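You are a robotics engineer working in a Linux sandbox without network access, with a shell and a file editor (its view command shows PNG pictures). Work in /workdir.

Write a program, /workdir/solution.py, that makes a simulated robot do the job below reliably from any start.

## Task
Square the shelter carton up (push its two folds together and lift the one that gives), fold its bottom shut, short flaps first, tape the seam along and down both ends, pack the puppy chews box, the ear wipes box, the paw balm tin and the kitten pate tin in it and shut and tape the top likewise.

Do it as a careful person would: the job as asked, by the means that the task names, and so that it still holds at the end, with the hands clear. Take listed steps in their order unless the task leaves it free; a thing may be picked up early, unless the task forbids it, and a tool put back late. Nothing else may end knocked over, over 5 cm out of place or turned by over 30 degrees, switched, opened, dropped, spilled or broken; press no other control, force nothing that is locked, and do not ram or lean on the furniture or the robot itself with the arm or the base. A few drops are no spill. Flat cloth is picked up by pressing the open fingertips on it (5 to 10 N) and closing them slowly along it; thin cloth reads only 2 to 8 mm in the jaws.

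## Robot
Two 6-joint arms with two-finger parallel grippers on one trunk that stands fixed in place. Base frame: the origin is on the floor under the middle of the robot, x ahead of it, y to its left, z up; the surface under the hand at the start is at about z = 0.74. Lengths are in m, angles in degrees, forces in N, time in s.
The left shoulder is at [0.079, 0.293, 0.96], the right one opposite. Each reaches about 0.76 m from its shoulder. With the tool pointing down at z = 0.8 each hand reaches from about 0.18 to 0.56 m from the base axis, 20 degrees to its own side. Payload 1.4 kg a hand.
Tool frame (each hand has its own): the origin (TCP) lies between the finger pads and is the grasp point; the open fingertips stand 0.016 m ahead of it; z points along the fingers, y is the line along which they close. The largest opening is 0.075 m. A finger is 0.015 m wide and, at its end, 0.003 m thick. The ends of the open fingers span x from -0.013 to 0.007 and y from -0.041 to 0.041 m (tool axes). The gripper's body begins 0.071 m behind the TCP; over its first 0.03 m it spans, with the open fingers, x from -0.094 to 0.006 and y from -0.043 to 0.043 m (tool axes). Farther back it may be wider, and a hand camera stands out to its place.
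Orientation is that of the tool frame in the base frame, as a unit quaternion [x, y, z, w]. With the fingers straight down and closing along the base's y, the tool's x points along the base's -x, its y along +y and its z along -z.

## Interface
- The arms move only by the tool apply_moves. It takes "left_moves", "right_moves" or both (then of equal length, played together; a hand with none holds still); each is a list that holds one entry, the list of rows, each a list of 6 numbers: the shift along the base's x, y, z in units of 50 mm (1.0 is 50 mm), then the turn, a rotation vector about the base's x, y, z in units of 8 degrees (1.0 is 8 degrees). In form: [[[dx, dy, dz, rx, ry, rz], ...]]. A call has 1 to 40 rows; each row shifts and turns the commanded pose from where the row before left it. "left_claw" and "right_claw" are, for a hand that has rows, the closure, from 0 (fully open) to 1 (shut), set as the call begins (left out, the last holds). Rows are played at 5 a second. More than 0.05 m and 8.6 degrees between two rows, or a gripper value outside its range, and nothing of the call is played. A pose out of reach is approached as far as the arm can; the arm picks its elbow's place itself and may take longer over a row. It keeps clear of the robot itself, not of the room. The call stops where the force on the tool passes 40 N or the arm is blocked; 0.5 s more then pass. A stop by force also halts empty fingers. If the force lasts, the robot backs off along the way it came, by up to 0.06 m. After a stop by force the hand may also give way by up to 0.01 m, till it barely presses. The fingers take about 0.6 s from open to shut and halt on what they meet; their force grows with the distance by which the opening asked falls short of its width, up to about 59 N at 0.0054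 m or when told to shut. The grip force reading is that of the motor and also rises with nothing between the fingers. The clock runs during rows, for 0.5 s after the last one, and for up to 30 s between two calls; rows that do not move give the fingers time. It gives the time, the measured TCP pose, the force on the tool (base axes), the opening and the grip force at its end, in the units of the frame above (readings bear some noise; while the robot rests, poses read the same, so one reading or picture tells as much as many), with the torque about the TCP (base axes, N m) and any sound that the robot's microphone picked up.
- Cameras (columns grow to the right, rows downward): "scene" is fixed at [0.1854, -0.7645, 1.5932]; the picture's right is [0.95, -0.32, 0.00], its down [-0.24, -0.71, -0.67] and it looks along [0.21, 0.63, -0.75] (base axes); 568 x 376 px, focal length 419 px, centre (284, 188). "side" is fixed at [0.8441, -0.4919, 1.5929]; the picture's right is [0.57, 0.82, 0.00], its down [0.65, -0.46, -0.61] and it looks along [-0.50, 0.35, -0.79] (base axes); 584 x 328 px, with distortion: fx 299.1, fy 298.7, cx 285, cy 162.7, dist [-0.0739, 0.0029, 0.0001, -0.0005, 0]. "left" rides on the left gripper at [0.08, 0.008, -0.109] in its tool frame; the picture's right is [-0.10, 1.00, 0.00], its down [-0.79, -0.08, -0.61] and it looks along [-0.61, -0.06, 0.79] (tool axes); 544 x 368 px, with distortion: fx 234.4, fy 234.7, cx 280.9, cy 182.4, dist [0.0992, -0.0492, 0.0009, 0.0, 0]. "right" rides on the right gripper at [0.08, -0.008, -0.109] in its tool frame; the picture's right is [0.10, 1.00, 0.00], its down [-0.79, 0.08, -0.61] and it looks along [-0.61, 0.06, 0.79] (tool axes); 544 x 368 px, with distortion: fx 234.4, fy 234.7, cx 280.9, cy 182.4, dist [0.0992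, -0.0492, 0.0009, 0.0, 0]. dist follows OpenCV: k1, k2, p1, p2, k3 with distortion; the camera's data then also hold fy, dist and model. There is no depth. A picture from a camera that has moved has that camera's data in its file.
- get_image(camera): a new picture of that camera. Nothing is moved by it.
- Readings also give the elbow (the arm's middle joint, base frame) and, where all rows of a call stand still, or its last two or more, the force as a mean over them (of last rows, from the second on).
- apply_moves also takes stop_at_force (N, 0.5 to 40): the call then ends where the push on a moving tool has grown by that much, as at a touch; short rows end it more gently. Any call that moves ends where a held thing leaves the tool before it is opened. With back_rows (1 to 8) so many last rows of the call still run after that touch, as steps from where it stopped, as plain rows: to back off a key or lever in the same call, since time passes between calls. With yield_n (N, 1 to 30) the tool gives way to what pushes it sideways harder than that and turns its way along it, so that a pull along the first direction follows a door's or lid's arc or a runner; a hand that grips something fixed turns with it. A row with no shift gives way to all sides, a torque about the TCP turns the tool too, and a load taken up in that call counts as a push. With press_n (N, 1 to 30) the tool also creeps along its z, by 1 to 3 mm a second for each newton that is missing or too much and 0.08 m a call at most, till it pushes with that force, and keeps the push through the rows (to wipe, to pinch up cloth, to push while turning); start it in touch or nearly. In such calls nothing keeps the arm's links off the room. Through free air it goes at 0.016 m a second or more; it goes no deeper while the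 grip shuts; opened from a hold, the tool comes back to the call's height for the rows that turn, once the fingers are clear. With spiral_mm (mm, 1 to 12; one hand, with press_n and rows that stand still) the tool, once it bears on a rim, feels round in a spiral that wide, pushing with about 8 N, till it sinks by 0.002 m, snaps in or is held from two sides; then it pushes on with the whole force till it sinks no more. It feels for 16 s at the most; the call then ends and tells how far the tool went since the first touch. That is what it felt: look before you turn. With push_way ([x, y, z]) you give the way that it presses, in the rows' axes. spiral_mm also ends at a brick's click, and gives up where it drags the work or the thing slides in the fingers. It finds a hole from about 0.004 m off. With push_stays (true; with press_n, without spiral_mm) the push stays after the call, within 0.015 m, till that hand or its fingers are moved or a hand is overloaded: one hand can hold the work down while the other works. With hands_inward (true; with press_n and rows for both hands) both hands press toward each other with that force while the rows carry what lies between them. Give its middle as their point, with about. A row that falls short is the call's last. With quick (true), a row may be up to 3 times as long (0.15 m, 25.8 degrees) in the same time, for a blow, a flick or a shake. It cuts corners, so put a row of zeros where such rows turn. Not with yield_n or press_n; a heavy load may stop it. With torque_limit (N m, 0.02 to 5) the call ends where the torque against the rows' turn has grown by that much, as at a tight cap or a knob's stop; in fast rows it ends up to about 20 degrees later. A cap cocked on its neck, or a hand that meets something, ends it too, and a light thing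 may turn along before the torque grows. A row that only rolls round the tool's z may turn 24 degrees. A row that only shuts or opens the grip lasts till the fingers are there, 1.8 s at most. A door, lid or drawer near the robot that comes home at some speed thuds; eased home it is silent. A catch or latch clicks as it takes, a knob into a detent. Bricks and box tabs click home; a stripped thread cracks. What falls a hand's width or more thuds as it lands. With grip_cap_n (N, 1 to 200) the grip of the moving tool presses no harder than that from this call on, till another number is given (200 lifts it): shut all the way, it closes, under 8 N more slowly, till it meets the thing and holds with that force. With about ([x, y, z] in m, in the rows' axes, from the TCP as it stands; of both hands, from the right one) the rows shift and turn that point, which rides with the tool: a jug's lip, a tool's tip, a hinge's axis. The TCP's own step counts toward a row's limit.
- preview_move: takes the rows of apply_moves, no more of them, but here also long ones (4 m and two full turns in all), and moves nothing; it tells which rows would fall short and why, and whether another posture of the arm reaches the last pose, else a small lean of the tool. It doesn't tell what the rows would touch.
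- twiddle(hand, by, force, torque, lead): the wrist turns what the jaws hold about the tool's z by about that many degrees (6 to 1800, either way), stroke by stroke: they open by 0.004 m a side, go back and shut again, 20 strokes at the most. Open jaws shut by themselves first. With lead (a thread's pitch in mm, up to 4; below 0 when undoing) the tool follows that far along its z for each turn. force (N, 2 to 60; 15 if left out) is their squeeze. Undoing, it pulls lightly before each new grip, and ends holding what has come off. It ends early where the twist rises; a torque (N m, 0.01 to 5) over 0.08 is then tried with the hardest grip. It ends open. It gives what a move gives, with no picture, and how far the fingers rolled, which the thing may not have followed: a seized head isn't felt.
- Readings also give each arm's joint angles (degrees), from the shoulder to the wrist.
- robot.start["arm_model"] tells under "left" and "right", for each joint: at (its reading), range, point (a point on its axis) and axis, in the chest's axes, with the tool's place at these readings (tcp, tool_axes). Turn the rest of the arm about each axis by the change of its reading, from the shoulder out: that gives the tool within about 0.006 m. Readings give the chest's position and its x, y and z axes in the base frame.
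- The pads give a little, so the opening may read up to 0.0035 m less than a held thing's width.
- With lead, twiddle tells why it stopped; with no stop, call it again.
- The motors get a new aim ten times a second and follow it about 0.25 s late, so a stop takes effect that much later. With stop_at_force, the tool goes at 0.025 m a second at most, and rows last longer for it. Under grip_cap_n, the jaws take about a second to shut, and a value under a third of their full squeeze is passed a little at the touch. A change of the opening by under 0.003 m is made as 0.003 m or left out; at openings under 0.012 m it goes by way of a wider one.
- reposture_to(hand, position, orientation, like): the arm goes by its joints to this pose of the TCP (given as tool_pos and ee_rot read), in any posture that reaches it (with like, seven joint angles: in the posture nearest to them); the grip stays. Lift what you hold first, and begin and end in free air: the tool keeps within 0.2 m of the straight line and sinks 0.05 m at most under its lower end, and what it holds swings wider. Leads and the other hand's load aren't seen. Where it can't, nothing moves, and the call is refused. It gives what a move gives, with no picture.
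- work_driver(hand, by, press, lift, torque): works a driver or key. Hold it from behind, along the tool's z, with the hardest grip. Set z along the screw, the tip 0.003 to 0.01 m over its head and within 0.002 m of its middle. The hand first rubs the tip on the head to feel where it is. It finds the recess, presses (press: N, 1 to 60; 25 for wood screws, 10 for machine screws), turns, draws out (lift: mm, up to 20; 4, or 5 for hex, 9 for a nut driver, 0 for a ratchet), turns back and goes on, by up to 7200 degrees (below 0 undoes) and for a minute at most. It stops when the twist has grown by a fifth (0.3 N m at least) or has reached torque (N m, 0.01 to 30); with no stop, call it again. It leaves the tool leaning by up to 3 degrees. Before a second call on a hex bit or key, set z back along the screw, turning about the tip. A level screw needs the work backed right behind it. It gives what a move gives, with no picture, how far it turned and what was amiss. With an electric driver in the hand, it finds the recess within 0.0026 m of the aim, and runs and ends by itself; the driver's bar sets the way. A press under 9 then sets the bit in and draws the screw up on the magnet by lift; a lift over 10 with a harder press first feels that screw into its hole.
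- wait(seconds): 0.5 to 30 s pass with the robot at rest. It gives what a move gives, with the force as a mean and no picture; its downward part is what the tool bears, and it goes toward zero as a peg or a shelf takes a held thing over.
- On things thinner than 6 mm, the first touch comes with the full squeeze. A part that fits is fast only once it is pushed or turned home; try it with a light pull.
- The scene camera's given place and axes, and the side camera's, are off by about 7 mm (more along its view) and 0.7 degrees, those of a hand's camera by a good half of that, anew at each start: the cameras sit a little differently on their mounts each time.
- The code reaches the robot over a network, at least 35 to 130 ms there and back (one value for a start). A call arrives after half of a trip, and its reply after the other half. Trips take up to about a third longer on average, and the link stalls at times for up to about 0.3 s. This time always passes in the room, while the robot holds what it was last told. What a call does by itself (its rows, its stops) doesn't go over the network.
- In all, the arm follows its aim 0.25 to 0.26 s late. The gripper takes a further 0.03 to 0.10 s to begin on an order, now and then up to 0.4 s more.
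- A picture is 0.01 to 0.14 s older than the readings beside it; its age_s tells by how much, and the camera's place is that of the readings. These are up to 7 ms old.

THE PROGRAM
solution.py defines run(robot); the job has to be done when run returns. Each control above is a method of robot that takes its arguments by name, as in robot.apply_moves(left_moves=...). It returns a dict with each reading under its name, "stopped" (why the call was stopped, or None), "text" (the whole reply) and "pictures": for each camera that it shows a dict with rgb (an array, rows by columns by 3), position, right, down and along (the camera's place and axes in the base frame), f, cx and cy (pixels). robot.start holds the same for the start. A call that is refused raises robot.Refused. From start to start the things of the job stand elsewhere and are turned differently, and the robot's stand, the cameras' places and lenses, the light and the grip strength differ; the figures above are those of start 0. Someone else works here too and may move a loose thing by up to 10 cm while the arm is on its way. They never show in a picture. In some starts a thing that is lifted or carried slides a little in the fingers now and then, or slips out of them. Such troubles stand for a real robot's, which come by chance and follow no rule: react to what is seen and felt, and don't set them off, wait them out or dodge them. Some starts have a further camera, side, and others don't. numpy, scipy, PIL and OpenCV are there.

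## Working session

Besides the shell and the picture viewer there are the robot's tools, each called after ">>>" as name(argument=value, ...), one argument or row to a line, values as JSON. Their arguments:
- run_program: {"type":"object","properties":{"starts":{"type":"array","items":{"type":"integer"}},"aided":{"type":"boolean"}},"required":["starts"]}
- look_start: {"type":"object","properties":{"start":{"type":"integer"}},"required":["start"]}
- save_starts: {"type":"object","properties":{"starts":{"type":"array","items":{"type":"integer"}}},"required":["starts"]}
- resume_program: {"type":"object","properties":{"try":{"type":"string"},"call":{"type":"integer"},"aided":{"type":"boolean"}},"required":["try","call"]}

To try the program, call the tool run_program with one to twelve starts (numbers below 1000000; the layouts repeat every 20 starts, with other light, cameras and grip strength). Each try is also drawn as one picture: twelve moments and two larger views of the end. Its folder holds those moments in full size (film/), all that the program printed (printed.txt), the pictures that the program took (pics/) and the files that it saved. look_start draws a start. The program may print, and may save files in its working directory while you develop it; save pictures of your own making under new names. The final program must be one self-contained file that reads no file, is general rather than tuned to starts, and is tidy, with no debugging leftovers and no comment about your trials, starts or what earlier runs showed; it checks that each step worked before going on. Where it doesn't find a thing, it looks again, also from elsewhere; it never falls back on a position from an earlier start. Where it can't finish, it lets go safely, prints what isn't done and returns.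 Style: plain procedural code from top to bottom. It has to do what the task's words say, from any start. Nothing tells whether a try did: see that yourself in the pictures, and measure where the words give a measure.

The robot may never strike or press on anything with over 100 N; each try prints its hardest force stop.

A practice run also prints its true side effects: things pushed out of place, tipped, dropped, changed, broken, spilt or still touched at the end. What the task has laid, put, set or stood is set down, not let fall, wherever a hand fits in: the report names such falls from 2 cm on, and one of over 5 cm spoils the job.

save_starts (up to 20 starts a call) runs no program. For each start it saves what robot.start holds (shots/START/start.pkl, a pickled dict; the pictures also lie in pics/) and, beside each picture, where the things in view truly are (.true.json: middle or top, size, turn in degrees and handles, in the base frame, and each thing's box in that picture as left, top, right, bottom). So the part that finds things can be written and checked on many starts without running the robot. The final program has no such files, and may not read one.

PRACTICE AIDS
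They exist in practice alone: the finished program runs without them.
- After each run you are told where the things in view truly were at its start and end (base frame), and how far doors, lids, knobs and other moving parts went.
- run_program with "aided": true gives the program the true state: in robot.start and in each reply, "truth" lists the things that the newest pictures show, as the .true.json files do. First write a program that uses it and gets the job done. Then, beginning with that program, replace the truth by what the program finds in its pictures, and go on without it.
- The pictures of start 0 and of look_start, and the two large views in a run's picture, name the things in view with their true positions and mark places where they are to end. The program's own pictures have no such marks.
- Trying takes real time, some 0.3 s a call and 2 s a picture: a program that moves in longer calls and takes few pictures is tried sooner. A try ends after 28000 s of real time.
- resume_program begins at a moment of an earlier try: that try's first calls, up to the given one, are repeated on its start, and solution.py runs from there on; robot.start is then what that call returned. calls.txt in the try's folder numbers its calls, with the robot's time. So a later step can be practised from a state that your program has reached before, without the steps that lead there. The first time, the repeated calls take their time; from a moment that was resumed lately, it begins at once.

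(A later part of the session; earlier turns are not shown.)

```bash
cd /workdir; cat src/i_carton.py
```

```text
# ---------------------------------------------------------------- squaring and turning the carton

CLAMP = 10


def together(poses, steps, **options):
    """Moves both hands through the poses that a function gives for each hand and step."""
    return move({hand: [poses(hand, *step) for step in steps] for hand in SIDE}, **options)


def fold_contacts(carton):
    """Where the flat carton's left fold is pushed, and the tools' axes for pushing the folds."""
    along, across = seam_axes(carton)
    axes = {'left': frame(-Z + tan(38) * along + tan(6) * across, -across),
            'right': frame(-Z - tan(30) * along + tan(10) * across, -across)}
    return vec(*carton['middle'][:2], TABLE) - (HALF_LENGTH + HALF_WIDTH * cos(carton['shear'])) * along + 0.02 * across, axes


def pushing_ease(flat):
    """How well both hands can push the folds of a flat carton that lies like this."""
    along, across = seam_axes(flat)
    left, axes = fold_contacts(flat)
    ways = {'left': [left, left + 0.06 * along + 0.15 * Z], 'right': [left + 0.385 * along, left + 0.2 * along + 0.16 * Z]}
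    poses = {hand: [touch(hand, point, axes[hand]) for point in way] for hand, way in ways.items()}
    gun = thing_boxes(GUN, *STATE['things'][GUN])
    rim = np.array([(*(flat['middle'] + u * along + v * across), 0) for u in (-0.185, 0.185) for v in np.linspace(-0.127, 0.127, 12)])
    return min(*(ease(hand, poses[hand]) / 1.3 for hand in SIDE), box_gaps(rim, boxes(STATE['room'][1], *gun)).min() / 0.02,
               box_gaps(arm_balls('right', *poses['right'][0], 0.0), boxes(*gun)).min() / 0.02)


def choose_bench():
    """Chooses where on the table the carton is squared up, and where it is folded, taped and packed."""
    edge, inward = STATE['edge'], STATE['inward']
    place = vec(0.41, -0.17, TABLE)
    depth = (place - edge) @ inward
    STATE['bench'] = bench = place + (np.clip(depth, 0.115, 0.21) - depth) * inward
    STATE['slew'] = np.interp(bench[0], (0.35, 0.39, 0.44, 0.49), (31, 37, 40, 41))
    changes = sorted(itertools.product((0, -2, 2, -4, -6), range(12), (0, -1, 1, -2, -3, -4, -5)), key=lambda change: np.abs(change) @ (1, 1, 2))
    flats = (on_its_way(STATE['carton'], bench + vec(x, y - 5, 0) / 100, 4 * yaw - 4, 0, 1) for x, y, yaw in changes)
    STATE['flat place'] = choose(flats, pushing_ease, 'push the folds')


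def make_room():
    """Moves goods out of the way of the carton and of the left hand."""
    flat, zones = STATE['flat place'], []
    for share in (0.3, 0.6, 1):
        sliding = on_its_way(STATE['carton'], flat['middle'], heading(flat), 0, share)
        zones.append((sliding['middle'], sliding['axes'].T, (0.19, 0.132, 0.1)))
    zones.append((flat['middle'] + flat['axes'] @ [-0.205, 0.035, 0], flat['axes'].T, (0.035, 0.04, 0.1)))
    zones += [(STATE['bench'], turn(yaw * Z).T, (0.1, 0.135, 0.1)) for yaw in (-5, 18, STATE['slew'])]
    for name in list(GOODS) * 3:
        p, R = STATE['things'][name]
        points = np.vstack([coloured_parts(name)[0][1] * shrink for shrink in ((1, 1, 1), (1, 0, 1), (0, 1, 1))]) @ R.T + p
        if box_gaps(np.column_stack([points, np.full(len(points), 0.004)]), boxes(*zones)).min() < 0:
            shift_good(name, p, zones)


def slide_flat():
    """Slides the flat carton, under the fingertips of both hands, to where its folds can be pushed."""
    start, flat = STATE['carton'], STATE['flat place']

    def poses(hand, share, up, force=0, style=None):
        away, forward, spin = style or styles[hand]
        carton = on_its_way(start, flat['middle'], heading(flat), 0, share)
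        point = carton['middle'] + carton['axes'] @ [-0.01 - 0.125 * SIDE[hand], away, 0.006 + up]
        return touch(hand, point, frame(vec(forward, -0.15 - 0.15 * SIDE[hand], -1), turn(spin * Z) @ -X), -force * Z)

    styles = {hand: choose(itertools.product((0, -0.04, 0.04), (0.1, -0.1, 0.3), (0, -40, 40)),
                           lambda style: ease(hand, [poses(hand, share, up, style=style) for share in (0, 1) for up in (0, 0.05)], things=things_about()),
                           'slide the carton') for hand in SIDE}
    for hand in SIDE:
        travel(hand, poses(hand, 0, 0.05), claw=1)
    together(poses, [(0, 0), (0, 0, 5)], step=0.012)
    together(poses, [(share, 0, 5) for share in np.linspace(0.2, 1, 5)], step=0.008)
    together(poses, [(1, 0), (1, 0.05)], step=0.01)


def settle(hand, pose):
    """Corrects the aim for what the joints' friction leaves over."""
    aim = pose[0]
    for _ in range(3):
        error = pose[0] - tool(hand)[0]
        if np.linalg.norm(error) > 0.0007:
            aim = aim + np.clip(error, -0.004, 0.004)
            move({hand: [(aim, pose[1])]})


def push_folds():
    """Pushes the two folds together, lifts the right one and bends the creases past square so that they stay."""
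    along, _ = seam_axes(STATE['carton'])
    left, axes = fold_contacts(STATE['carton'])
    hinge = left + 2 * HALF_LENGTH * along
    right = hinge + 2 * HALF_WIDTH * along

    def beside(hand, height):
        return touch(hand, (left - 0.008 * along if hand == 'left' else right + 0.012 * along) + height * Z, axes[hand])

    def squeezing(hand, fold, force):
        if hand == 'left':
            return touch(hand, left - 0.003 * along + floor[hand] * Z, axes[hand], force * along - (2 + 0.1 * force) * Z)
        return touch(hand, fold + 0.002 * along, axes[hand], force * (unit(left - fold) if fold[2] > TABLE + 0.045 else -along))

    def overbending(hand, angle, force):
        lifted = tips['left'] + 0.213 * ((1 - cos(angle)) * along + sin(angle) * Z)
        push = force * unit(tips['right'] - lifted)
        return touch(hand, lifted, held[hand], push + 0.5 * Z) if hand == 'left' else touch(hand, tips[hand], held[hand], -push)

    def parting(hand, gap, height):
        return touch(hand, tips[hand] - SIDE[hand] * gap * along + height * Z * (hand == 'left'), held[hand])

    for hand in SIDE:
        travel(hand, beside(hand, 0.06), claw=1)
    together(beside, [(0.02,), (-0.003,)], step=0.015)
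    floor = {hand: fingertip(hand)[2] - TABLE for hand in SIDE}
    right = right + (floor['right'] + 0.0065) * Z
    ready = touch('right', right + 0.008 * along, axes['right'])
    move({'left': [squeezing('left', right, 0)], 'right': [ready]})
    settle('right', ready)
    for height, force in ((0, 3), (0, 8), (0.015, 14), (0.025, 20)):
        together(squeezing, [(right + height * Z, force)], step=0.006)
    together(squeezing, [(hinge + 2 * HALF_WIDTH * (cos(angle) * along + sin(angle) * Z) + CARD * Z, force)
                         for angle, force in ((20, 15), (30, 12), (45, 9), (60, 7), (75, 6), (90, 6))], step=0.008)
    tips, held = {hand: fingertip(hand) for hand in SIDE}, {hand: tool(hand)[1] for hand in SIDE}
    together(overbending, [(angle, 6) for angle in (8, 16, 25, 34, 39)], step=0.008)
    together(overbending, [(angle, 5) for angle in (34, 25, 16, 8, 0)], step=0.01)
    together(parting, [(0.01, 0.004)], step=0.006)
    move({'right': [parting('right', 0.11, 0)]}, step=0.015)
    move({'left': [parting('left', 0.03, 0.1)]})
    middle = STATE['carton']['middle'] + HALF_WIDTH * (cos(75) - cos(STATE['carton']['shear'])) * along
    return grounded(dict(STATE['carton'], middle=middle, shear=75.0))


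def square_up():
    flat = look_at_carton()
    for _ in range(4):
        for _ in range(2):
            if pushing_ease(flat) < 0.6 or not stands_at(STATE['flat place']['middle'], heading(STATE['flat place'])):
                make_room()
                slide_flat()
                flat = look_at_carton(STATE['flat place'], flat)
        flat = look_at_carton(push_folds(), flat)
        if flat['shear'] > 55:
            return
    raise Failed('the carton does not open')


def on_its_way(carton, place, yaw, tip, share, lift=0.0):
    """The carton after this share of a carry to a place and heading, in which it is tipped away from the robot."""
    swing = turn(share * wrap(yaw - heading(carton)) * Z) @ turn(-share * tip * carton['axes'][:, 0])
    return grounded(dict(carton, middle=carton['middle'] + share * (place - carton['middle']), axes=swing @ carton['axes']), lift)


def clamping(hand, carton, rise, slant, pitch, gap, force=0):
    """The side of the shut fingertips against an end wall, level with the carton's centre of mass or higher by rise.

    On a sheared carton the two hands press a little off that line, which squares it."""
    along, across = seam_axes(carton)
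    inward = SIDE[hand] * along
    R = frame((sin(pitch) * across + cos(pitch) * Z) * cos(slant) + inward * sin(slant), cos(pitch) * across - sin(pitch) * Z)
    flaps = cos(carton['top'][FRONT]) - cos(carton['bottom'][FRONT])
    point = carton['middle'] + carton['axes'] @ [0, 0.011 * flaps, 0.0004 * SIDE[hand] * (carton['shear'] - 90)]
    point = point + rise * Z - inward * (HALF_LENGTH + CARD + gap + 0.003 * cos(slant))
    return touch(hand, point, R, force * (inward + 0.05 * Z))


def carrying_stages(carton, place, yaw, tip):
    """The carton's poses in a carry, each with how far the hands have pitched by then.

    A tipped carton is set on its edge before the turn is complete, and is rolled down from there."""
    rolled = 24 if tip else 0
    end = on_its_way(carton, place, yaw, tip, 1)
    short = place - sin(rolled) * (end['middle'][2] - TABLE + 0.02) * seam_axes(end)[1]
    stages = [(on_its_way(carton, short, yaw, tip - rolled, share, 0.02 if tip else 0.004), share * (tip - rolled))
              for share in np.linspace(0, 1, 9)]
    return stages + [(on_its_way(stages[-1][0], place, yaw, rolled, share, -0.002), tip - rolled) for share in (0, 0.5, 1)]


def clamp_styles(place, yaw, tip):
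    """For each hand the score, rise, slant and pitch of its best hold for a carry."""
    squared = dict(STATE['carton'], shear=max(STATE['carton']['shear'], 85))
    stages = carrying_stages(squared, place, yaw, tip)
    stages = [(carton, turned, things_about() + carton_boxes(carton)) for carton, turned in ((squared, 0), stages[-1], stages[8], stages[4])]

    def score(hand, rise, slant, pitch):
        worst = 1.0
        for carton, turned, things in stages:
            poses = [clamping(hand, carton, rise, slant, pitch + turned, *press) for press in ((0, 0), (0.025, 0), (0, CLAMP))]
            worst = min(worst, ease(hand, poses[:2], things=things), margin(motor_angles(hand, *poses[2])) / 6)
            if worst < 0:
                break
        return worst

    best, rises = {}, [0 if tip else max(0, TABLE + 0.085 - squared['middle'][2])]
    for hand in SIDE:
        for style in itertools.product(rises, (34, 38, 30, 25), sorted(range(90, 195, 4), key=lambda pitch: abs(pitch + tip / 3 - 155))):
            best[hand] = max(best.get(hand, (-np.inf,)), (score(hand, *style), *style))
            if best[hand][0] >= 1:
                break
    return best


def carry(place, yaw, tip=0):
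    """Takes the carton between the fingertips of both hands and sets it down at a place and heading, tipped by tip."""
    styles = clamp_styles(place, yaw, tip)
    if min(styles.values())[0] < 0.15:
        raise Failed('no posture to carry the carton')
    start = STATE['carton']
    stages = carrying_stages(start, place, yaw, tip)

    def poses(hand, carton, turned, gap, force=0):
        return clamping(hand, carton, *styles[hand][1:3], styles[hand][3] + turned, gap, force)

    for hand in SIDE:
        travel(hand, poses(hand, grounded(start, 0.01), 0, 0.025), claw=1)
    together(poses, [(start, 0, 0.008), (start, 0, 0), (start, 0, 0, CLAMP)], step=0.007)
    together(poses, [(*stage, 0, CLAMP) for stage in stages[:-3]], step=0.015, swing=5)
    together(poses, [(*stage, 0, CLAMP) for stage in stages[-3:]], step=0.007)
    together(poses, [(*stages[-1], 0), (*stages[-1], 0.025)], step=0.008)
    look_at_carton(grounded(stages[-1][0]), start)


def tip_over():
    """Tips the carton a quarter turn away from the robot."""
    before = STATE['carton']['axes'][2]
    for _ in range(5):
        score, yaw = max((min(clamp_styles(STATE['bench'], yaw, 90).values())[0], yaw) for yaw in (-10, -3, 4))
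        if score < 0.5 and not stands_at(STATE['bench'], -3):
            carry(STATE['bench'], -3)
        else:
            carry(STATE['bench'], yaw, 90)
        if STATE['carton']['axes'][2] @ before < 0.5:
            return
    raise Failed('the carton could not be turned')


def stands_at(place, yaw):
    return np.linalg.norm((STATE['carton']['middle'] - place)[:2]) < 0.02 and abs(wrap(heading(STATE['carton']) - yaw)) < 4


def stand_at(place, yaw):
    for _ in range(3):
        if not stands_at(place, yaw):
            carry(place, yaw)


# ---------------------------------------------------------------- folding the flaps

def on_flap(hand, hinge, inward, fold, reach, clear, R, force):
    """The fingertips on the outside of an upper flap that is folded this far."""
    along, push = cos(fold) * Z + sin(fold) * inward, cos(fold) * inward - sin(fold) * Z
    return touch(hand, hinge + reach * along - (CARD + clear) * push, R, force * push)


def with_flaps(carton, long=None, short=None):
    flaps = carton[upper_end(carton)]
    return carton | {upper_end(carton): np.r_[flaps[:2] if long is None else [long] * 2, flaps[2:] if short is None else [short] * 2]}


def push_short_flaps():
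    """Pushes both short flaps in at once, and far down, so that they spring back to about level."""
    carton = STATE['carton']
    along, across = seam_axes(carton)
    outward = carton['axes'] @ [sin(carton['shear']), 0, -cos(carton['shear'])]

    def poses(hand, fold, force, clear=0.0, style=None):
        forward, aside = style or styles[hand]
        inward, tilt = SIDE[hand] * outward, np.interp(fold, (0, 40, 110, 135, 165), (52, 38, 38, 30, 12))
        R = frame(-cos(tilt) * Z + sin(tilt) * inward + forward * across, -inward - aside * across)
        hinge = carton['middle'] - SIDE[hand] * HALF_LENGTH * along + (HALF_HEIGHT - CARD) * Z + (0.08 * forward - 0.024) * across
        return on_flap(hand, hinge, inward, fold, 0.055, clear + np.interp(fold, (0, 60, 90, 150), (0.007, 0.001, 0.002, 0.006)), R, force)

    push = [(0, 0), (5, 1.5)] + [(fold, 3.5) for fold in range(15, 136, 15)] + [(148, 4), (160, 4)]
    walls = things_about() + carton_boxes()[:6]
    styles = {hand: choose(itertools.product((0.15, 0.3, 0.0, 0.45, -0.15), (0.5, 0.2, 0.9)),
                           lambda style: ease(hand, [poses(hand, fold, force, style=style) for fold, force in push[::-2] + [(0, 0)]], things=walls),
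                           'fold the short flaps') for hand in SIDE}
    for hand in SIDE:
        travel(hand, poses(hand, 0, 0, 0.03), claw=1)
    together(poses, push, step=0.008, pause=8)
    together(poses, [(fold, 0) for fold in (135, 110, 90, 70, 50, 20)], step=0.012)
    return with_flaps(carton, short=82.0)


def push_long_flaps():
    """Creases both long flaps at once; they spring back about half way."""
    carton = STATE['carton']
    along, across = seam_axes(carton)

    def poses(hand, fold, force, reach=0.062, clear=0.0, style=None):
        forward, slant = style or styles[hand]
        inward = SIDE[hand] * across
        R = frame(-Z + SIDE[hand] * tan(slant) * along + forward * across, -across)
        hinge = carton['middle'] - HALF_WIDTH * inward + HALF_HEIGHT * Z
        return on_flap(hand, hinge, inward, fold, reach, clear + np.interp(fold, (0, 60, 90), (0.014, 0.004, 0.001)), R, force)

    push = [(0, 0), (6, 2), (15, 5), (30, 6), (45, 6), (60, 6), (75, 6), (90, 6)]
    styles = {hand: choose(itertools.product((0.55, 0.4), (36, 44, 52)),
                           lambda style: ease(hand, [poses(hand, fold, force, style=style) for fold, force in push], things=things_about()),
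                           'fold the long flaps') for hand in SIDE}
    for hand in SIDE:
        travel(hand, poses(hand, 0, 0, 0.1, 0.01), claw=1)
    together(poses, [(0, 0, 0.062, 0.01), *push], step=0.008, pause=5)
    together(poses, [(70, 2), (50, 0), (35, 0), (20, 0, 0.1)], step=0.01)
    return with_flaps(dict(carton, shear=89.0), long=44.0)


def fold_short_flaps():
    for _ in range(3):
        before = STATE['carton']
        carton = look_at_carton(push_short_flaps(), before)
        if carton[upper_end(carton)][2:].min() > 65:
            return
    raise Failed('the short flaps do not stay folded')


def fold_long_flaps():
    for _ in range(3):
        before = STATE['carton']
        carton = look_at_carton(push_long_flaps(), before)
        if carton[upper_end(carton)][:2].min() > 35:
            return
    raise Failed('the long flaps do not stay folded')
```

```bash
cd /workdir; cat src/j_tape.py src/k_run.py src/h_gun.py
```

```text
# ---------------------------------------------------------------- taping

END = HALF_LENGTH + CARD
TAIL = 0.052


def seam_point(carton, right, away, up):
    """A point given from the middle of the shut flaps' outer face."""
    along, across = seam_axes(carton)
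    return carton['middle'] + right * along + away * across + (HALF_HEIGHT + CARD + up) * Z


def gun_at(carton, right, up, lean):
    """The gun's pose with its roller at a point of the seam and its handle leaning to the left.

    Low on the left wall it also cants away from the robot, which keeps the wrist off the trunk."""
    along = seam_axes(carton)[0]
    ahead, back = sin(lean) * along - cos(lean) * Z, cos(lean) * along + sin(lean) * Z
    point = seam_point(carton, right, 0, up)
    cant = np.interp(point[2] - TABLE, (0.055, 0.1), (8, 0)) * (right < 0)
    R = turn(-cant * along) @ np.column_stack([ahead, back, np.cross(ahead, back)])
    return point - R @ ROLLER, R


def rolling(carton, right, up, lean, leftward=0, down=0):
    return carrying_gun(*gun_at(carton, right, up, lean), -leftward * seam_axes(carton)[0] - down * Z)


def roller_place():
    """How far to the right of the seam's middle, and how far above it, the roller is."""
    p, R = gun_in_hand()
    offset = p + R @ ROLLER - seam_point(STATE['carton'], 0, 0, 0)
    return offset @ seam_axes(STATE['carton'])[0], offset[2]


def roll(*steps, step=0.006):
    move({'right': [rolling(STATE['carton'], *each) for each in steps]}, step=step)


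def holding(carton, up, force=0, rightward=0):
    """The left hand with a finger on each long flap, near their left ends."""
    along = seam_axes(carton)[0]
    return touch('left', seam_point(carton, -0.085, 0, up), frame(-Z + tan(35) * along, -along), rightward * along - force * Z)


def hold_flaps():
    carton = STATE['carton']
    travel('left', holding(carton, 0.082), claw=0)
    move({'left': [holding(carton, 0.047), holding(carton, 0.03, 6)]}, step=0.01)
    for up, force, claw in ((0.017, 11, 0.25), (0.005, 13, 0.5), (0.0, 13, 0.6)):
        move({'left': [holding(carton, up, force)]}, step=0.005, claw=claw, grip_cap_n=200)
    STATE['carton'] = with_flaps(carton, 90.0, 90.0)


def last_edge(lean):
    """The roller's steps to the left edge, round it without a load, and down the left wall."""
    r = ROLLER_RADIUS
    return [(-0.07, r, lean - 20, 0, 7), (0.006 - END, r, lean - 12, 0, 7), (0.006 - END, r + 0.002, lean - 10, 0, 0),
            (-END - r, r, lean - 4, 0, 0), (-END - r - 0.002, -0.01, lean, 0, 0), (-END - r, -0.01, lean, -7, 0.5), (-END - r, -TAIL, lean, -7, 0.5)]


def bracing(carton, style, up, force=0 * Z):
    """The shut left hand on the far flap, where it steadies the carton while the gun passes."""
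    right, bearing, tilt, spin = style
    lean = turn(bearing * Z) @ seam_axes(carton)[0]
    return touch('left', seam_point(carton, right, 0.048, up), frame(tan(tilt) * lean - Z, -lean) @ turn(spin * Z), force)


def brace_style(carton, lean):
    """The score and style of the best way to steady the carton."""
    place, axes = STATE['gun grasp']
    guns = [gun_at(carton, *step[:3]) for step in last_edge(lean)[::2]]
    passing = np.vstack([body('right', p + R @ place, R @ axes) for p, R in guns])
    walls = carton_boxes(carton)

    def score(style):
        pose = bracing(carton, style, 0.002)
        reach = ease('left', [pose, raised(pose, 0.03)], things=walls)
        return reach - 9 if reach < 0 else min(reach, ball_gap(arm_balls('left', *pose, 0.0), passing) / 0.025, 2.5 - style[2] / 40 + 5 * style[0])

    return max((score(style), style) for style in itertools.product((-0.06, -0.03, 0.0), range(-80, 1, 10), (35, 45, 55, 65), range(-90, 31, 20)))


def lay_tape():
    """Holds the flaps shut and tapes up the right wall, along the seam and down the left wall."""
    r, lean = ROLLER_RADIUS, 54
    take_gun(1)
    move({'right': [carrying_gun(*raised(gun_in_hand(), 0.06))]})
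    hold_flaps()
    carton = STATE['carton']
    travel('right', rolling(carton, END + r + 0.04, -TAIL + 0.01, -5))
    for step in [(END + r, -TAIL, -5, 0), (END + r, -TAIL, -5, 7), (END + r, -0.006, -5, 7), (END + r + 0.002, -0.004, -5, 0), (END + r, r, -5, 0),
                 (END - 0.01, r + 0.002, -5, 0), (END - 0.01, r, -5, 0, 7), (0.0, r, 5, 0, 7)]:
        move({'left': [holding(carton, 0, 13, 0.6 * step[3])], 'right': [rolling(carton, *step)]}, step=0.006)
    p, R = tool('left')
    move({'left': [(p + 0.003 * Z, R), (p + 0.02 * Z, R)]}, step=0.005)
    move({'left': [(p + 0.06 * Z - 0.08 * seam_axes(carton)[0], R)]})
    rest('left')
    roll(last_edge(lean)[0])
    style = brace_style(carton, lean)[1]
    travel('left', bracing(carton, style, 0.03), claw=1)
    move({'left': [bracing(carton, style, 0.002), bracing(carton, style, 0.002, -14 * Z)]}, step=0.008)
    for step in last_edge(lean)[1:]:
        counter = -14 * Z + 0.6 * step[3] * seam_axes(carton)[0]
        move({'left': [bracing(carton, style, 0.002, counter)], 'right': [rolling(carton, *step)]}, step=0.006)
    move({'left': [bracing(carton, style, 0.002, -8 * Z)], 'right': [rolling(carton, -END - r - 0.012, -TAIL, lean)]}, step=0.008)
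    move({'left': [bracing(carton, style, 0.002), bracing(carton, style, 0.04)]}, step=0.01)
    rest('left')
    roll((-END - r - 0.03, 0.06, lean), (-END, 0.09, 20), step=0.025)
    travel('right', carrying_gun(*raised(STATE['gun park'], 0.07)))
    lay_gun(*STATE['gun park'])


def bare_spots(carton):
    """How many points of the seam, and of the end walls below it, showed the colour of the card beside them at the last look."""
    along, count = seam_axes(carton)[0], 0
    spots = [(right, 0, Z) for right in np.linspace(-0.095, 0.095, 15)]
    spots += [(side * END, -down, side * along) for side in (1, -1) for down in (0.015, 0.025, 0.035, 0.045)]
    for right, up, normal in spots:
        points = np.array([seam_point(carton, right, away, up) for away in (-0.012, 0.012, -0.045, 0.045)])
        contrasts = [abs(sample(pic['warm'], project(pic, points)).ravel() @ [0.5, 0.5, -0.5, -0.5]) for pic in STATE['last look']
                     if unit(pic['eye'][0] - points[0]) @ normal > 0.3 and visible(pic, points).all()]
        count += max(contrasts, default=1) < 0.12
    return count


def tape_seam():
    for _ in range(3):
        lay_tape()
        carton = look_at_carton(STATE['carton'], with_flaps(STATE['carton'], long=50.0))
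        shut = carton[upper_end(carton)][:2].min() > 75
        if shut and bare_spots(carton) < 2:
            return
    if not shut:
        raise Failed('the tape does not hold the flaps')
    print(f'The tape holds the {upper_end(carton)} shut, but part of the seam still looks bare.')


# ---------------------------------------------------------------- the job

def begin(robot):
    start = robot.start
    STATE.update(robot=robot, reading=start, things={}, held={hand: EMPTY for hand in SIDE},
                 aim={hand: read_pose(hand, start) for hand in SIDE},
                 arms={hand: dict(offsets=np.zeros(6), shift=np.zeros(3)) for hand in SIDE},
                 mounts={name: np.zeros(6) for name in start['pictures']})


def job():
    """The steps of the job, each with its name."""
    def shut(end):
        return [(f'fold the short {end} flaps', fold_short_flaps), (f'fold the long {end} flaps', fold_long_flaps),
                ('turn the seam toward the gun', lambda: stand_at(STATE['bench'], STATE['slew'])), (f'tape the {end}', tape_seam)]

    return [('find the things', survey), ('lay the tape gun ready', park_gun), ('choose a place to work', choose_bench),
            ('make room', make_room), ('square the carton up', square_up), ('stand the carton bottom up', tip_over),
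            *shut('bottom'), ('lay the carton on its side', tip_over), ('stand the carton upright', tip_over),
            *[(f'pack the {name}', functools.partial(pack, name)) for name in GOODS],
            *shut('top'), ('put the tape gun back', put_gun_back)]


def let_go(hand):
    """Puts back what a hand holds and takes it out of the way."""
    if len(STATE['held'][hand]):
        travel(hand, raised(STATE['taken at'], 0.06))
        move({hand: [STATE['taken at']]}, step=0.015)
        grip(hand, 0)
        STATE['held'][hand] = EMPTY
    move({hand: [raised(tool(hand), 0.04)]})
    rest(hand)


def run(robot):
    begin(robot)
    steps = job()
    try:
        while steps:
            steps[0][1]()
            steps.pop(0)
    except (Failed, robot.Refused) as trouble:
        print(f'Stopped: {trouble}. Not done: ' + ', '.join(name for name, _ in steps) + '.')
        for hand in SIDE:
            with contextlib.suppress(Failed, robot.Refused):
                let_go(hand)


# ---------------------------------------------------------------- handling the tape gun

def hand_on_gun(p, R, facing):
    """The tool's pose on the gun's handle; facing 1 puts the camera toward the roller, as taping needs it."""
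    return p + R @ HANDLE, R @ frame(vec(tan(25), 0, -1), facing * X)


def carrying_gun(p, R, force=0 * Z):
    """The pose to aim at so that the held gun has this pose and its roller presses with this force."""
    place, axes = STATE['gun grasp']
    return loaded('right', p + R @ place, R @ axes, [(force, p + R @ ROLLER), (3.6 * Z, p + R @ [0.016, -0.004, 0])])


def gun_in_hand():
    (p, R), (place, axes) = tool('right'), STATE['gun grasp']
    return p - R @ axes.T @ place, R @ axes.T


def holds_gun():
    return 0.016 < opening('right') < 0.027


def take_gun(facing):
    for _ in range(4):
        look_at(GUN)
        p, R = STATE['things'][GUN]
        pose = hand_on_gun(p, R, facing)
        travel('right', raised(pose, 0.08), claw=0.15)
        if move({'right': [pose]}) and np.linalg.norm(tool('right')[0] - pose[0]) < 0.01:
            grip('right', 1, pause=4, grip_cap_n=200)
        if holds_gun():
            STATE['gun grasp'] = place, axes = hand_on_gun(0 * Z, np.eye(3), facing)
            STATE['held']['right'], STATE['taken at'] = placed(GUN_BALLS, -axes.T @ place, axes.T), pose
            del STATE['things'][GUN]
            move({'right': [carrying_gun(p + 0.014 * Z, R)]}, step=0.015)
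            return p, R
        grip('right', 0)
        move({'right': [raised(pose, 0.08)]})
    raise Failed('the tape gun could not be taken')


def lay_gun(p, R):
    """Carries the gun, low over the table, to this pose and lets go of it there."""
    place, axes = STATE['gun grasp']
    pose = p + R @ place, R @ axes
    move({'right': [carrying_gun(p + 0.014 * Z, R)]}, step=0.02)
    move({'right': [pose]}, step=0.01)
    grip('right', 0.15)
    STATE['held']['right'], STATE['things'][GUN] = EMPTY, (p, R)
    move({'right': [raised(pose, 0.08)]})


def table_beside(point):
    """How far to the right of a point the table is seen to go on."""
    table = top_view(STATE['last look'], 0.0, 'table')[0]
    offsets = GRID[cv2.erode(table, disc(0.005)) > 0.5] - point[:2]
    beside = offsets[np.abs(offsets @ STATE['inward'][:2] + 0.05) < 0.1] @ np.cross(STATE['inward'], Z)[:2]
    return np.percentile(np.r_[beside[beside > 0], 0], 98)


def park_gun():
    """Lays the gun a little aside, and turned so that the hand can take it the way round that taping needs."""
    STATE['gun home'] = p, R = take_gun(-1)
    hub = p + R @ ROLL
    hub = hub - np.clip(min(hub[1] + 0.6, table_beside(hub) - 0.06), 0, 0.12) * np.cross(Z, STATE['inward'])
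    poses = [(hub - nearer * STATE['inward'] - turn(yaw * Z) @ R @ ROLL, turn(yaw * Z) @ R)
             for nearer in (0, 0.03, -0.03, 0.06) for yaw in range(0, 100, 5)]

    def score(pose):
        grasps = [raised(hand_on_gun(*pose, facing), height) for facing in (1, -1) for height in (0, 0.08)]
        clear = box_gaps(placed(GUN_BALLS, *pose), boxes(STATE['room'][1], *things_about(), *carton_boxes())).min()
        return min(ease('right', grasps, 0.06) / 1.5, clear / 0.005)

    STATE['gun park'] = choose(poses, score, 'take the gun')
    lay_gun(*STATE['gun park'])


def put_gun_back():
    take_gun(-1)
    lay_gun(*STATE['gun home'])
```

```bash
cd /workdir; cat src/f_look.py src/g_goods.py src/e_things.py
```

```text
# ---------------------------------------------------------------- looking

def look_from(hand, target, eyes, claw=None, up=None):
    """Takes a picture of target from the first of these places that the hand's camera can get to.

    The gripper hides the picture's lower part; up is the side that should stay in view."""
    present = joints_for(hand, *STATE['aim'][hand])
    other, shape = body(OTHER[hand], *tool(OTHER[hand])), boxes(*obstacles())

    def score(pose):
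        balls = np.vstack([body(hand, *pose), arm_balls(hand, *pose, 0.075)])
        return min(margin(motor_angles(hand, *pose)) / 10, min(box_gaps(balls, shape).min(), ball_gap(balls, other)) / 0.04)

    def rolls(eye):
        sight = unit(target - eye)
        poses = [viewing(eye, target, turn(roll * sight) @ frame(sight, vec(-1, 0.1, 0))[:, 0]) for roll in range(0, 360, 15)]
        return sorted(poses, key=lambda pose: np.abs(joints_for(hand, *pose) - present).max() if up is None else -pose[1][:, 0] @ up)

    travel(hand, choose((pose for eye in eyes for pose in rolls(eye)), score, 'look'), claw)
    STATE['last look'] = photograph(hand)
    return STATE['last look']


def around(target, bearing, rise, distance):
    """Places round a target, those nearest to the wanted bearing, angle of rise and distance first."""
    changes = sorted(itertools.product(range(-4, 5), (0, 1, -1, 2), (0, 1, -1, 2)), key=lambda change: np.abs(change).sum())
    return [target + (distance + 0.04 * c) * turn((bearing + 25 * a) * Z) @ [cos(rise + 10 * b), 0, sin(rise + 10 * b)]
            for a, b, c in changes]


def bearing_to(hand, point):
    return atan(0.3 * SIDE[hand] - point[1], 0.06 - point[0])


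def survey():
    """Calibrates the arms and finds the table, the carton, the tape gun and the goods."""
    pics = [prepared(name, raw) for name, raw in STATE['robot'].start['pictures'].items()]
    STATE['carton'] = find_flat_carton(pics)
    find_table(pics, STATE['carton']['middle'])
    rest('right')
    for _ in range(2):
        pics = []
        for hand in SIDE:
            for pose in survey_poses(hand, STATE['carton']['middle'], 8):
                travel(hand, pose, claw=1)
                pics += photograph(hand)
            rest(hand)
        pics += photograph(*fixed_cameras())
        if calibrate(pics) > 0.55:
            break
    else:
        raise Failed('the flat carton is not found')
    pics, middle = [located(pic) for pic in pics], STATE['carton']['middle']
    find_table(pics, middle)
    pics = [pic for pic in pics if pic['name'] not in SIDE]
    leftward = np.cross(Z, STATE['inward'])
    if not spot(pics, GUN, middle - 0.3 * leftward, 0.4):
        STATE['things'][GUN] = middle - 0.3 * leftward, np.eye(3)
    for across, up in ((0.45, -leftward), (0.45, leftward), (0.25, leftward)):
        target = middle + across * leftward
        pics += look_from('left', target, around(target, bearing_to('left', target), 70, 0.36), claw=0, up=up)
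    for name in GOODS:
        if spot(pics, name, middle + 0.2 * leftward, 0.38) < 0.5:
            search(name)
    find_bystanders(pics)


def search(name):
    """Looks for a thing all along the table."""
    leftward = np.cross(Z, STATE['inward'])
    middle = STATE['edge'] + 0.18 * STATE['inward']
    pics = []
    for hand, across in (('right', -0.25), ('right', 0.0), ('left', 0.2), ('left', 0.4)):
        rest(OTHER[hand])
        target = middle + across * leftward
        pics += look_from(hand, target, around(target, bearing_to(hand, target), 80, 0.4))
    if not spot(pics + photograph(*fixed_cameras()), name, middle + 0.1 * leftward, 0.55):
        raise Failed(f'the {name} is not found')


def look_at(name):
    """Takes a fresh look at a thing on the table and at the goods round it, if need be from elsewhere too."""
    for aside in (0, 70, -70):
        target = STATE['things'][name][0]
        hand = 'left' if target[1] > 0.05 else 'right'
        if target[1] > -0.4:
            rest(OTHER[hand])
        eyes = around(target, bearing_to(hand, target) + aside, 75 - abs(aside) / 4, 0.32 if name == GUN else 0.27)
        pics = look_from(hand, target, eyes, claw=0)
        for other, (place, _) in STATE['things'].items():
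            if other not in (name, GUN) and visible(pics[0], drum(0.03, [0], place)).all():
                spot(pics, other, place, 0.14, least=0.7)
        share = spot(pics, name, target, 0.32 if name == GUN else 0.16)
        if share > 0.6 and np.linalg.norm(STATE['things'][name][0] - target) < 0.05:
            return
    search(name)


def seam_axes(carton):
    """The level directions along the carton to its right end, and across it away from the robot."""
    return carton['axes'][:, 0], np.cross(Z, carton['axes'][:, 0])


def heading(carton):
    across = seam_axes(carton)[1]
    return atan(across[1], across[0])


def upper_end(carton):
    return 'top' if carton['axes'][2, 1] > 0.5 else 'bottom'


def grounded(carton, lift=0.0):
    """The carton with its lowest point this far above the table."""
    middles, axes, halves = panels(carton)
    lowest = (middles[:, 2] - (np.abs(axes[:, :, 2]) * halves).sum(1)).min()
    return dict(carton, middle=carton['middle'] + (TABLE + lift - lowest) * Z)


def fit_carton(pics, guess):
    """Fits the carton's place, its shear and its upper flaps to its outline; also tells what share of the outline agrees."""
    end = upper_end(guess)
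    spread = np.r_[0.03, 0.03, 10, 0.3 if guess['shear'] < 5 else 6, [2 + 13 * abs(guess['axes'][2, 1])] * 4]

    def changed(x):
        return grounded(shifted(guess, x) | {'shear': guess['shear'] + x[3], end: guess[end] + x[4:]})

    def misfit(x):
        shape = panels(changed(x))
        return np.concatenate([outline_misfit(pic, shape, match) for pic, match in zip(pics, matches)]) * 4 / reach

    x = np.zeros(8)
    for reach in (28, 18, 12, 8, 5, 4):
        matches = [match_outline(pic, panels(changed(x)), reach) for pic in pics]
        x = solve(misfit, x, spread, 2, trust=0.2)
    carton = changed(x)
    return carton, np.sum(np.abs(misfit(x)) < 2) / (1 + sum(len(outline(pic, panels(carton))[0]) for pic in pics))


def relocated(pics, guess):
    """The guess put where the pictures show most card."""
    middles, axes, halves = panels(guess)
    corners = np.vstack([block(half) @ part + middle - guess['middle'] for middle, part, half in zip(middles, axes, halves)])
    card, seen = top_view(pics, guess['middle'][2] - TABLE, 'card')
    place, swing = best_place((card ** 2 - 0.3) * (seen > 0) * on_work_strip(GRID, -0.05), [corners], range(-60, 61, 5), 0.02)
    return grounded(dict(guess, middle=place, axes=swing @ guess['axes']))


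def look_at_carton(*guesses):
    """Looks at the carton from both ends and notes it as the best fit of these guesses has it."""
    guesses, pics = guesses or [STATE['carton']], []
    STATE['carton'], middle, slew = guesses[0], guesses[0]['middle'], max(0, heading(guesses[0]))
    for attempt in range(2):
        for hand in sorted(SIDE, key=lambda hand: SIDE[hand] * (tool(hand)[0] - middle)[1]):
            pics += look_from(hand, middle, around(middle, SIDE[hand] * (110 + 35 * attempt) + slew, 48 + 12 * attempt, 0.37))
        pics += photograph('scene')
        fits = [fit_carton(pics, guess) for guess in guesses]
        if max(share for _, share in fits) < 0.6:
            fits += [fit_carton(pics, relocated(pics, guess)) for guess in guesses]
        carton, share = max(fits, key=lambda fit: fit[1])
        if share > 0.55 - 0.1 * attempt:
            STATE['carton'], STATE['last look'] = carton, pics
            return carton
    raise Failed('the carton is not recognised')


def glance_at_carton():
    """Makes sure, if it can without moving a hand, that the carton stands where it is noted."""
    carton, share = fit_carton(photograph('right', *fixed_cameras()), STATE['carton'])
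    if share < 0.55 or np.linalg.norm(carton['middle'] - STATE['carton']['middle']) > 0.006 or abs(heading(carton) - heading(STATE['carton'])) > 2:
        look_at_carton()


# ---------------------------------------------------------------- handling the goods

# Where each good goes: to the right of the carton's middle, and away from the robot.
SLOTS = {'puppy chews box': (-0.05, 0.037), 'ear wipes box': (0.045, 0.04),
         'paw balm tin': (-0.025, -0.026), 'kitten pate tin': (0.037, -0.02)}
EMPTY = np.zeros((0, 4))


def raised(pose, height):
    return pose[0] + height * Z, pose[1]


def claw_for(width):
    return 1 - min(width / 0.075, 1.0)


def hand_on_good(name, place, yaw, tilt, lean=0):
    """The tool's pose on a good: the fingers close along yaw near its top, tilted about that line and leaning along it."""
    half = GOODS[name][1]
    R = turn(yaw * Z) @ turn(lean * Y) @ turn(tilt * X) @ frame(-Z, Y)
    return place + (half[2] - 0.011 - 0.4 * half[0] * abs(sin(lean))) * Z - FINGER * R[:, 2], R


def grasp_ease(hand, name, pose):
    """How well a hand can come down to this pose round a good, with room for its open fingers."""
    width, others = 2 * GOODS[name][1][0] + 0.018, things_about(name) + carton_boxes()
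    score = ease(hand, [pose, raised(pose, 0.06)], width, others)
    return score if score < 0 else min(score, box_gaps(arm_balls(hand, *pose, width), boxes(*others)).min() / 0.008 + 0.5)


def grasps(hand, name, place, R, tilts, leans=(0,)):
    """The ways to take a good that lies at this pose, the best first: score, hand, yaw, tilt and lean of each."""
    yaws = atan(R[1, 0], R[0, 0]) + np.arange(0, 360, 20 if name.endswith('tin') else 180)
    return sorted(((min(grasp_ease(hand, name, hand_on_good(name, place, yaw, tilt, lean)), 2 - abs(tilt - tilts[0]) / 50 - abs(lean) / 20),
                    hand, yaw, tilt, lean) for yaw, tilt, lean in itertools.product(yaws, tilts, leans)), reverse=True)


def holds(hand, name):
    return abs(opening(hand) - 2 * GOODS[name][1][0] + 0.001) < 0.006


def pick(name, hand, *style):
    """Takes a good from the table, if a last look shows it still in its place; tells whether the hand has it."""
    place, half = STATE['things'][name][0], GOODS[name][1]
    rest(OTHER[hand])
    travel(hand, raised(hand_on_good(name, place, *style), 0.06), claw=claw_for(2 * half[0] + 0.018))
    if not spot(photograph(hand), name, place, 0.15) or np.linalg.norm(STATE['things'][name][0] - place) > 0.01:
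        return False
    place = STATE['things'][name][0]
    pose = hand_on_good(name, place, *style)
    if move({hand: [raised(pose, 0.03), pose]}, step=0.016) and np.linalg.norm(tool(hand)[0] - pose[0]) < 0.008:
        grip(hand, 1, pause=6, grip_cap_n=12)
        if holds(hand, name):
            move({hand: [raised(pose, 0.045)]}, step=0.016)
    if not holds(hand, name):
        grip(hand, claw_for(2 * half[0] + 0.018))
        move({hand: [raised(pose, 0.06)]})
        return False
    del STATE['things'][name]
    corners = block(half - 0.013) @ turn(style[0] * Z).T + place - pose[0]
    STATE['held'][hand], STATE['taken at'] = np.column_stack([corners @ pose[1], np.full(8, 0.013)]), pose
    return True


def release(hand, name, way_out):
    """Opens the fingers a little and takes the hand away; tells whether it still had the good."""
    had = holds(hand, name)
    grip(hand, claw_for(2 * GOODS[name][1][0] + 0.008))
    STATE['held'][hand] = EMPTY
    move({hand: way_out})
    return had


def free_places(name, near, zones):
    """Places on the table, the nearest first, at which a good is clear of the other things and of these boxes."""
    radius = np.linalg.norm(GOODS[name][1][:2]) if name.endswith('box') else GOODS[name][1][0]
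    cells = GRID[::4, ::4][on_work_strip(GRID[::4, ::4], 0.035)]
    shape = boxes(*things_about(name), *carton_boxes(), CLUTTER, *zones)
    for cell in sorted(cells[np.linalg.norm(cells - near[:2], axis=1) < 0.35], key=lambda cell: np.linalg.norm(cell - near[:2])):
        ball = vec(*cell, TABLE + GOODS[name][1][2], radius)
        if box_gaps(ball[None], shape).min() > 0.012:
            yield ball[:3]


def shift_good(name, near, zones=(), suits=lambda place, R: True):
    """Tries once to put a good at a free place near a point, one that suits; tells whether there was a way to try."""
    options = sorted((grasp for hand in SIDE for grasp in grasps(hand, name, *STATE['things'][name], (0, 15, -15, 30, -30, -42), (0, 10, -10, 20, -20))))
    options = {(hand, tilt): (score, hand, yaw, tilt, lean) for score, hand, yaw, tilt, lean in options if score > 0.1}
    plans = ((grasp, place, yaw) for grasp in sorted(options.values(), reverse=True) for place in free_places(name, near, zones)
             for yaw in grasp[2] + vec(0, 30, -30, 60, -60, 90, -90, 120, -120, 150, -150)
             if grasp_ease(grasp[1], name, hand_on_good(name, place, yaw, grasp[3])) >= 1 and suits(place, turn(yaw * Z)))
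    plan = next(plans, None)
    if plan is None:
        return False
    (_, hand, *style), place, yaw = plan
    if pick(name, hand, *style):
        pose = hand_on_good(name, place, yaw, style[1])
        travel(hand, raised(pose, 0.045))
        if holds(hand, name):
            move({hand: [raised(pose, 0.002)]}, step=0.015)
        STATE['things'][name] = place, turn(yaw * Z)
        if release(hand, name, [raised(pose, 0.06)]):
            return True
    look_at(name)
    return True


def way_in(name):
    """The score, tilt and poses with which the right hand can best lower a good to its slot between the upright flaps.

    It comes in upright over the seam and leans out to the slot on the way down."""
    carton, half, (right, away) = STATE['carton'], GOODS[name][1], SLOTS[name]
    along, across = seam_axes(carton)
    place = carton['middle'] + right * along + (CARD + half[2] + 0.014 - HALF_HEIGHT) * Z
    walls, ways = boxes(*carton_boxes()), []
    skews = (0, -8, 8, -16, 16) if name.endswith('tin') else (0, -6, 6)
    for side, skew, tilt, lean in itertools.product((0, 180), skews, range(-18, 25, 6), range(-20, 21, 5)):
        way = [hand_on_good(name, place + share * away * across + height * Z, heading(carton) + side + skew, tilt, share * lean - (1 - share) * 8 * cos(side))
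               for height, share in ((0.18, 0), (0.1, 0.5), (0.04, 1), (0, 1))]
        score = ease('right', way[::3], 0.06)
        if score > 0:
            balls = np.vstack([arm_balls('right', *pose, 2 * half[0] + 0.004) for pose in way[1:]])
            score = min(score, 0.5 + box_gaps(balls, walls).min() / 0.02)
        ways.append((score, tilt, way))
    return max(ways, key=lambda way: way[0])


def in_carton(name):
    """Whether a good shows on the carton's floor, from where the right hand is or from two other places."""
    carton, (colour, half) = STATE['carton'], GOODS[name]
    inside = (np.abs((GRID - carton['middle'][:2]) @ np.array(seam_axes(carton))[:, :2].T) < (HALF_LENGTH, HALF_WIDTH)).all(2)
    others = (look_from('right', carton['middle'], around(carton['middle'], bearing, 75, 0.36)) for bearing in (-90, 180))
    return any(top_view(pics, 2 * (CARD + half[2]), colour)[0][inside].sum() * CELL ** 2 > 0.0005
               for pics in itertools.chain([photograph('right')], others))


def pack(name):
    """Puts a good into the carton with the right hand; if need be it is first brought within that hand's reach."""
    look_at(name)
    for _ in range(10):
        score, tilt, way = way_in(name)
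        if score < 0.1:
            raise Failed('the hand does not fit into the carton')
        tilts = (tilt, tilt - 6, tilt + 6, tilt - math.copysign(12, tilt))
        score, *grasp = grasps('right', name, *STATE['things'][name], tilts)[0]
        if score < 0.7:
            if not shift_good(name, vec(0.32, 0.03, TABLE), suits=lambda p, R: grasps('right', name, p, R, tilts)[0][0] > 1.3):
                raise Failed(f'no way to move the {name}')
            continue
        place = STATE['things'][name]
        if pick(name, *grasp):
            travel('right', way[0])
            if holds('right', name):
                move({'right': way[1:-1]}, step=0.02)
                move({'right': way[-1:]}, step=0.01)
                release('right', name, way[-2::-1])
            STATE['held']['right'] = EMPTY
            if in_carton(name):
                glance_at_carton()
                return
            STATE['things'][name] = place
        look_at(name)
    raise Failed(f'the {name} could not be packed')


# ---------------------------------------------------------------- the goods and the tape gun

GOODS = {'puppy chews box': ('purple', vec(0.0275, 0.0425, 0.017)), 'ear wipes box': ('green', vec(0.0225, 0.035, 0.013)),
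         'paw balm tin': ('orange', vec(0.026, 0.026, 0.015)), 'kitten pate tin': ('blue', vec(0.028, 0.028, 0.017))}
# The far left of the table holds other people's things.
CLUTTER = ((0.5, 0.785, TABLE), np.eye(3), (0.5, 0.5, 0.085))
GUN = 'tape gun'
# The gun's x runs from its handle to its roller, y to the side of the roll and z along the roll's axle.
GUN_HEIGHT, ROLLER_RADIUS = 0.029, 0.012
HANDLE, ROLL, ROLLER = vec(-0.052, -0.0173, 0.001), vec(0.033, 0.0085, 0), vec(0.1415, -0.044, 0)
GUN_BALLS = np.vstack([balls_along((-0.14, -0.0173, 0), (-0.02, -0.0173, 0), 0.017, 0.017, 6),
                       [(*(ROLL + [0.032 * cos(a), 0.032 * sin(a), z]), 0.023) for a in range(0, 360, 45) for z in (-0.007, 0.007)],
                       balls_along((0.09, -0.03, 0), (0.13, -0.035, 0), 0.022, 0.022, 2)])


def coloured_parts(name):
    """The convex parts by which a thing is recognised: their colours and corners."""
    if name == GUN:
        grip_middle = vec(-0.088, -0.0173, 0)
        handle = np.vstack([block(vec(0.064, 0.011, 0.012), grip_middle), block(vec(0.064, 0.007, 0.016), grip_middle)])
        return [('red', drum(0.038, [0.025], ROLL)), ('red', handle)]
    colour, half = GOODS[name]
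    return [(colour, drum(half[0], (-half[2], half[2])) if name.endswith('tin') else block(half))]


def match_part(pic, colour, corners, p, R, reach):
    """Points on a part's outline, the pixels near them where its colour ends, the outward normals, and how many were tried."""
    pixels = project(pic, corners @ R.T + p)
    ring = cv2.convexHull(pixels.astype(np.float32), returnPoints=False)[:, 0]
    points, normals = [], []
    for a, b in zip(ring, np.roll(ring, -1)):
        count = 1 + int(np.linalg.norm(corners[b] - corners[a]) / 0.004)
        points += [corners[a] + (corners[b] - corners[a]) * (k + 0.5) / count for k in range(count)]
        normals += [unit((pixels[b] - pixels[a])[::-1] * [1, -1] + 1e-9)] * count
    seen = visible(pic, np.array(points) @ R.T + p)
    points, normals = np.array(points)[seen], np.array(normals)[seen]
    if not seen.any():
        return points, normals, normals, 0
    pixels, steps = project(pic, points @ R.T + p), np.arange(-reach, reach + 0.1, 0.5)
    coloured = sample(colour_mask(pic, colour, pale=True).astype(np.float32), pixels[:, None] + steps[:, None] * normals[:, None]) > 0.5
    ends = np.where(coloured, steps + 0.25, -np.inf).max(1)
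    found = np.abs(ends) < reach
    return points[found], pixels[found] + ends[found, None] * normals[found], normals[found], len(points)


def fit_parts(pics, name, p, R, spread):
    """Fits a thing's pose to its outline in the pictures; also tells how many of the outline's points agree, and what share."""
    def misfit(x):
        place, axes = nudged(p, R, x)
        return np.concatenate([((project(pic, points @ axes.T + place) - pixels) * normals).sum(1)
                               for pic, (points, pixels, normals, _) in matches]) * 4 / reach

    x = np.zeros(6)
    for reach in (16, 12, 8, 6, 4):
        matches = [(pic, match_part(pic, *part, *nudged(p, R, x), reach)) for pic in pics for part in coloured_parts(name)]
        x = solve(misfit, x, spread, 3, trust=0.5)
    agree = np.sum(np.abs(misfit(x)) < 2)
    return nudged(p, R, x), agree, agree / (1 + sum(match[3] for _, match in matches))


def on_work_strip(points, border=0.0):
    depth = (points[..., :2] - STATE['edge'][:2]) @ STATE['inward'][:2]
    return (depth > border) & (depth < 0.36 - border)


def spot(pics, name, near, within, least=0.3):
    """Looks for a thing that lies on the table near a point and notes its pose; tells what share of its outline was seen."""
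    colours, parts = zip(*coloured_parts(name))
    height = GUN_HEIGHT if name == GUN else GOODS[name][1][2]
    evidence = top_view(pics, 1.6 * height, colours[0])[0]
    if name != GUN:
        evidence = cv2.morphologyEx(evidence, cv2.MORPH_CLOSE, disc(0.02))
    evidence *= on_work_strip(GRID, -0.06) & (np.linalg.norm(GRID - near[:2], axis=2) < within)
    spread, fits = vec(0.02, 0.02, 1e-5, 1e-3, 1e-3, 0.01 if name.endswith('tin') else 20), []
    for _ in range(3):
        if evidence.sum() > 20:
            place, axes = best_place(evidence, parts, range(0, 1 if name.endswith('tin') else 360, 6), 0.01)
            evidence *= np.linalg.norm(GRID - place[:2], axis=2) > 0.055
            fits += [fit_parts(pics, name, place + height * Z, turn(yaw * Z) @ axes, spread)
                     for yaw in range(0, 180 if name.endswith('box') else 1, 45)]
    fits = [(share, pose) for pose, agree, share in fits if agree > 20 and share > least]
    if not fits:
        return 0.0
    share, STATE['things'][name] = max(fits, key=lambda fit: fit[0] + 0.1 * (np.linalg.norm(fit[1][0] - near) < 0.02))
    return share


def find_bystanders(pics):
    """Notes boxes round the tall things that stand left of the carton and are not among the goods."""
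    coloured = top_view(pics, 0.06, 'any')[0]
    tall = (cv2.morphologyEx(coloured, cv2.MORPH_CLOSE, disc(0.01)) > 0.9) & on_work_strip(GRID)
    tall &= GRID[..., 1] > STATE['carton']['middle'][1] + 0.3
    for place, _ in STATE['things'].values():
        tall &= np.linalg.norm(GRID - place[:2], axis=2) > 0.055
    count, labels = cv2.connectedComponents(cv2.morphologyEx(tall.astype(np.uint8), cv2.MORPH_OPEN, disc(0.01)))
    STATE['room'] += [(vec(*(blob.max(0) + blob.min(0)) / 2, TABLE), np.eye(3), (*np.ptp(blob, axis=0) / 2 + 0.003, 0.085))
                      for blob in (GRID[labels == label] for label in range(1, count))]


def thing_boxes(name, p, R):
    if name == GUN:
        return [(p + R @ [-0.085, -0.0173, 0], R.T, (0.07, 0.012, 0.017)), (p + R @ ROLL, R.T, (0.05, 0.05, GUN_HEIGHT)),
                (p + R @ [0.12, -0.03, 0], R.T, (0.035, 0.028, GUN_HEIGHT))]
    return [(p, R.T, GOODS[name][1])]


def things_about(*left_out):
    """Boxes round the things on the table."""
    return [box for name, pose in STATE['things'].items() if name not in left_out for box in thing_boxes(name, *pose)]


def carton_boxes(carton=None):
    return list(zip(*panels(carton or STATE['carton'])))


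def obstacles():
    """What a travelling hand keeps clear of."""
    return [*TRUNK, *STATE['room'], CLUTTER, *things_about(), *carton_boxes()]
```

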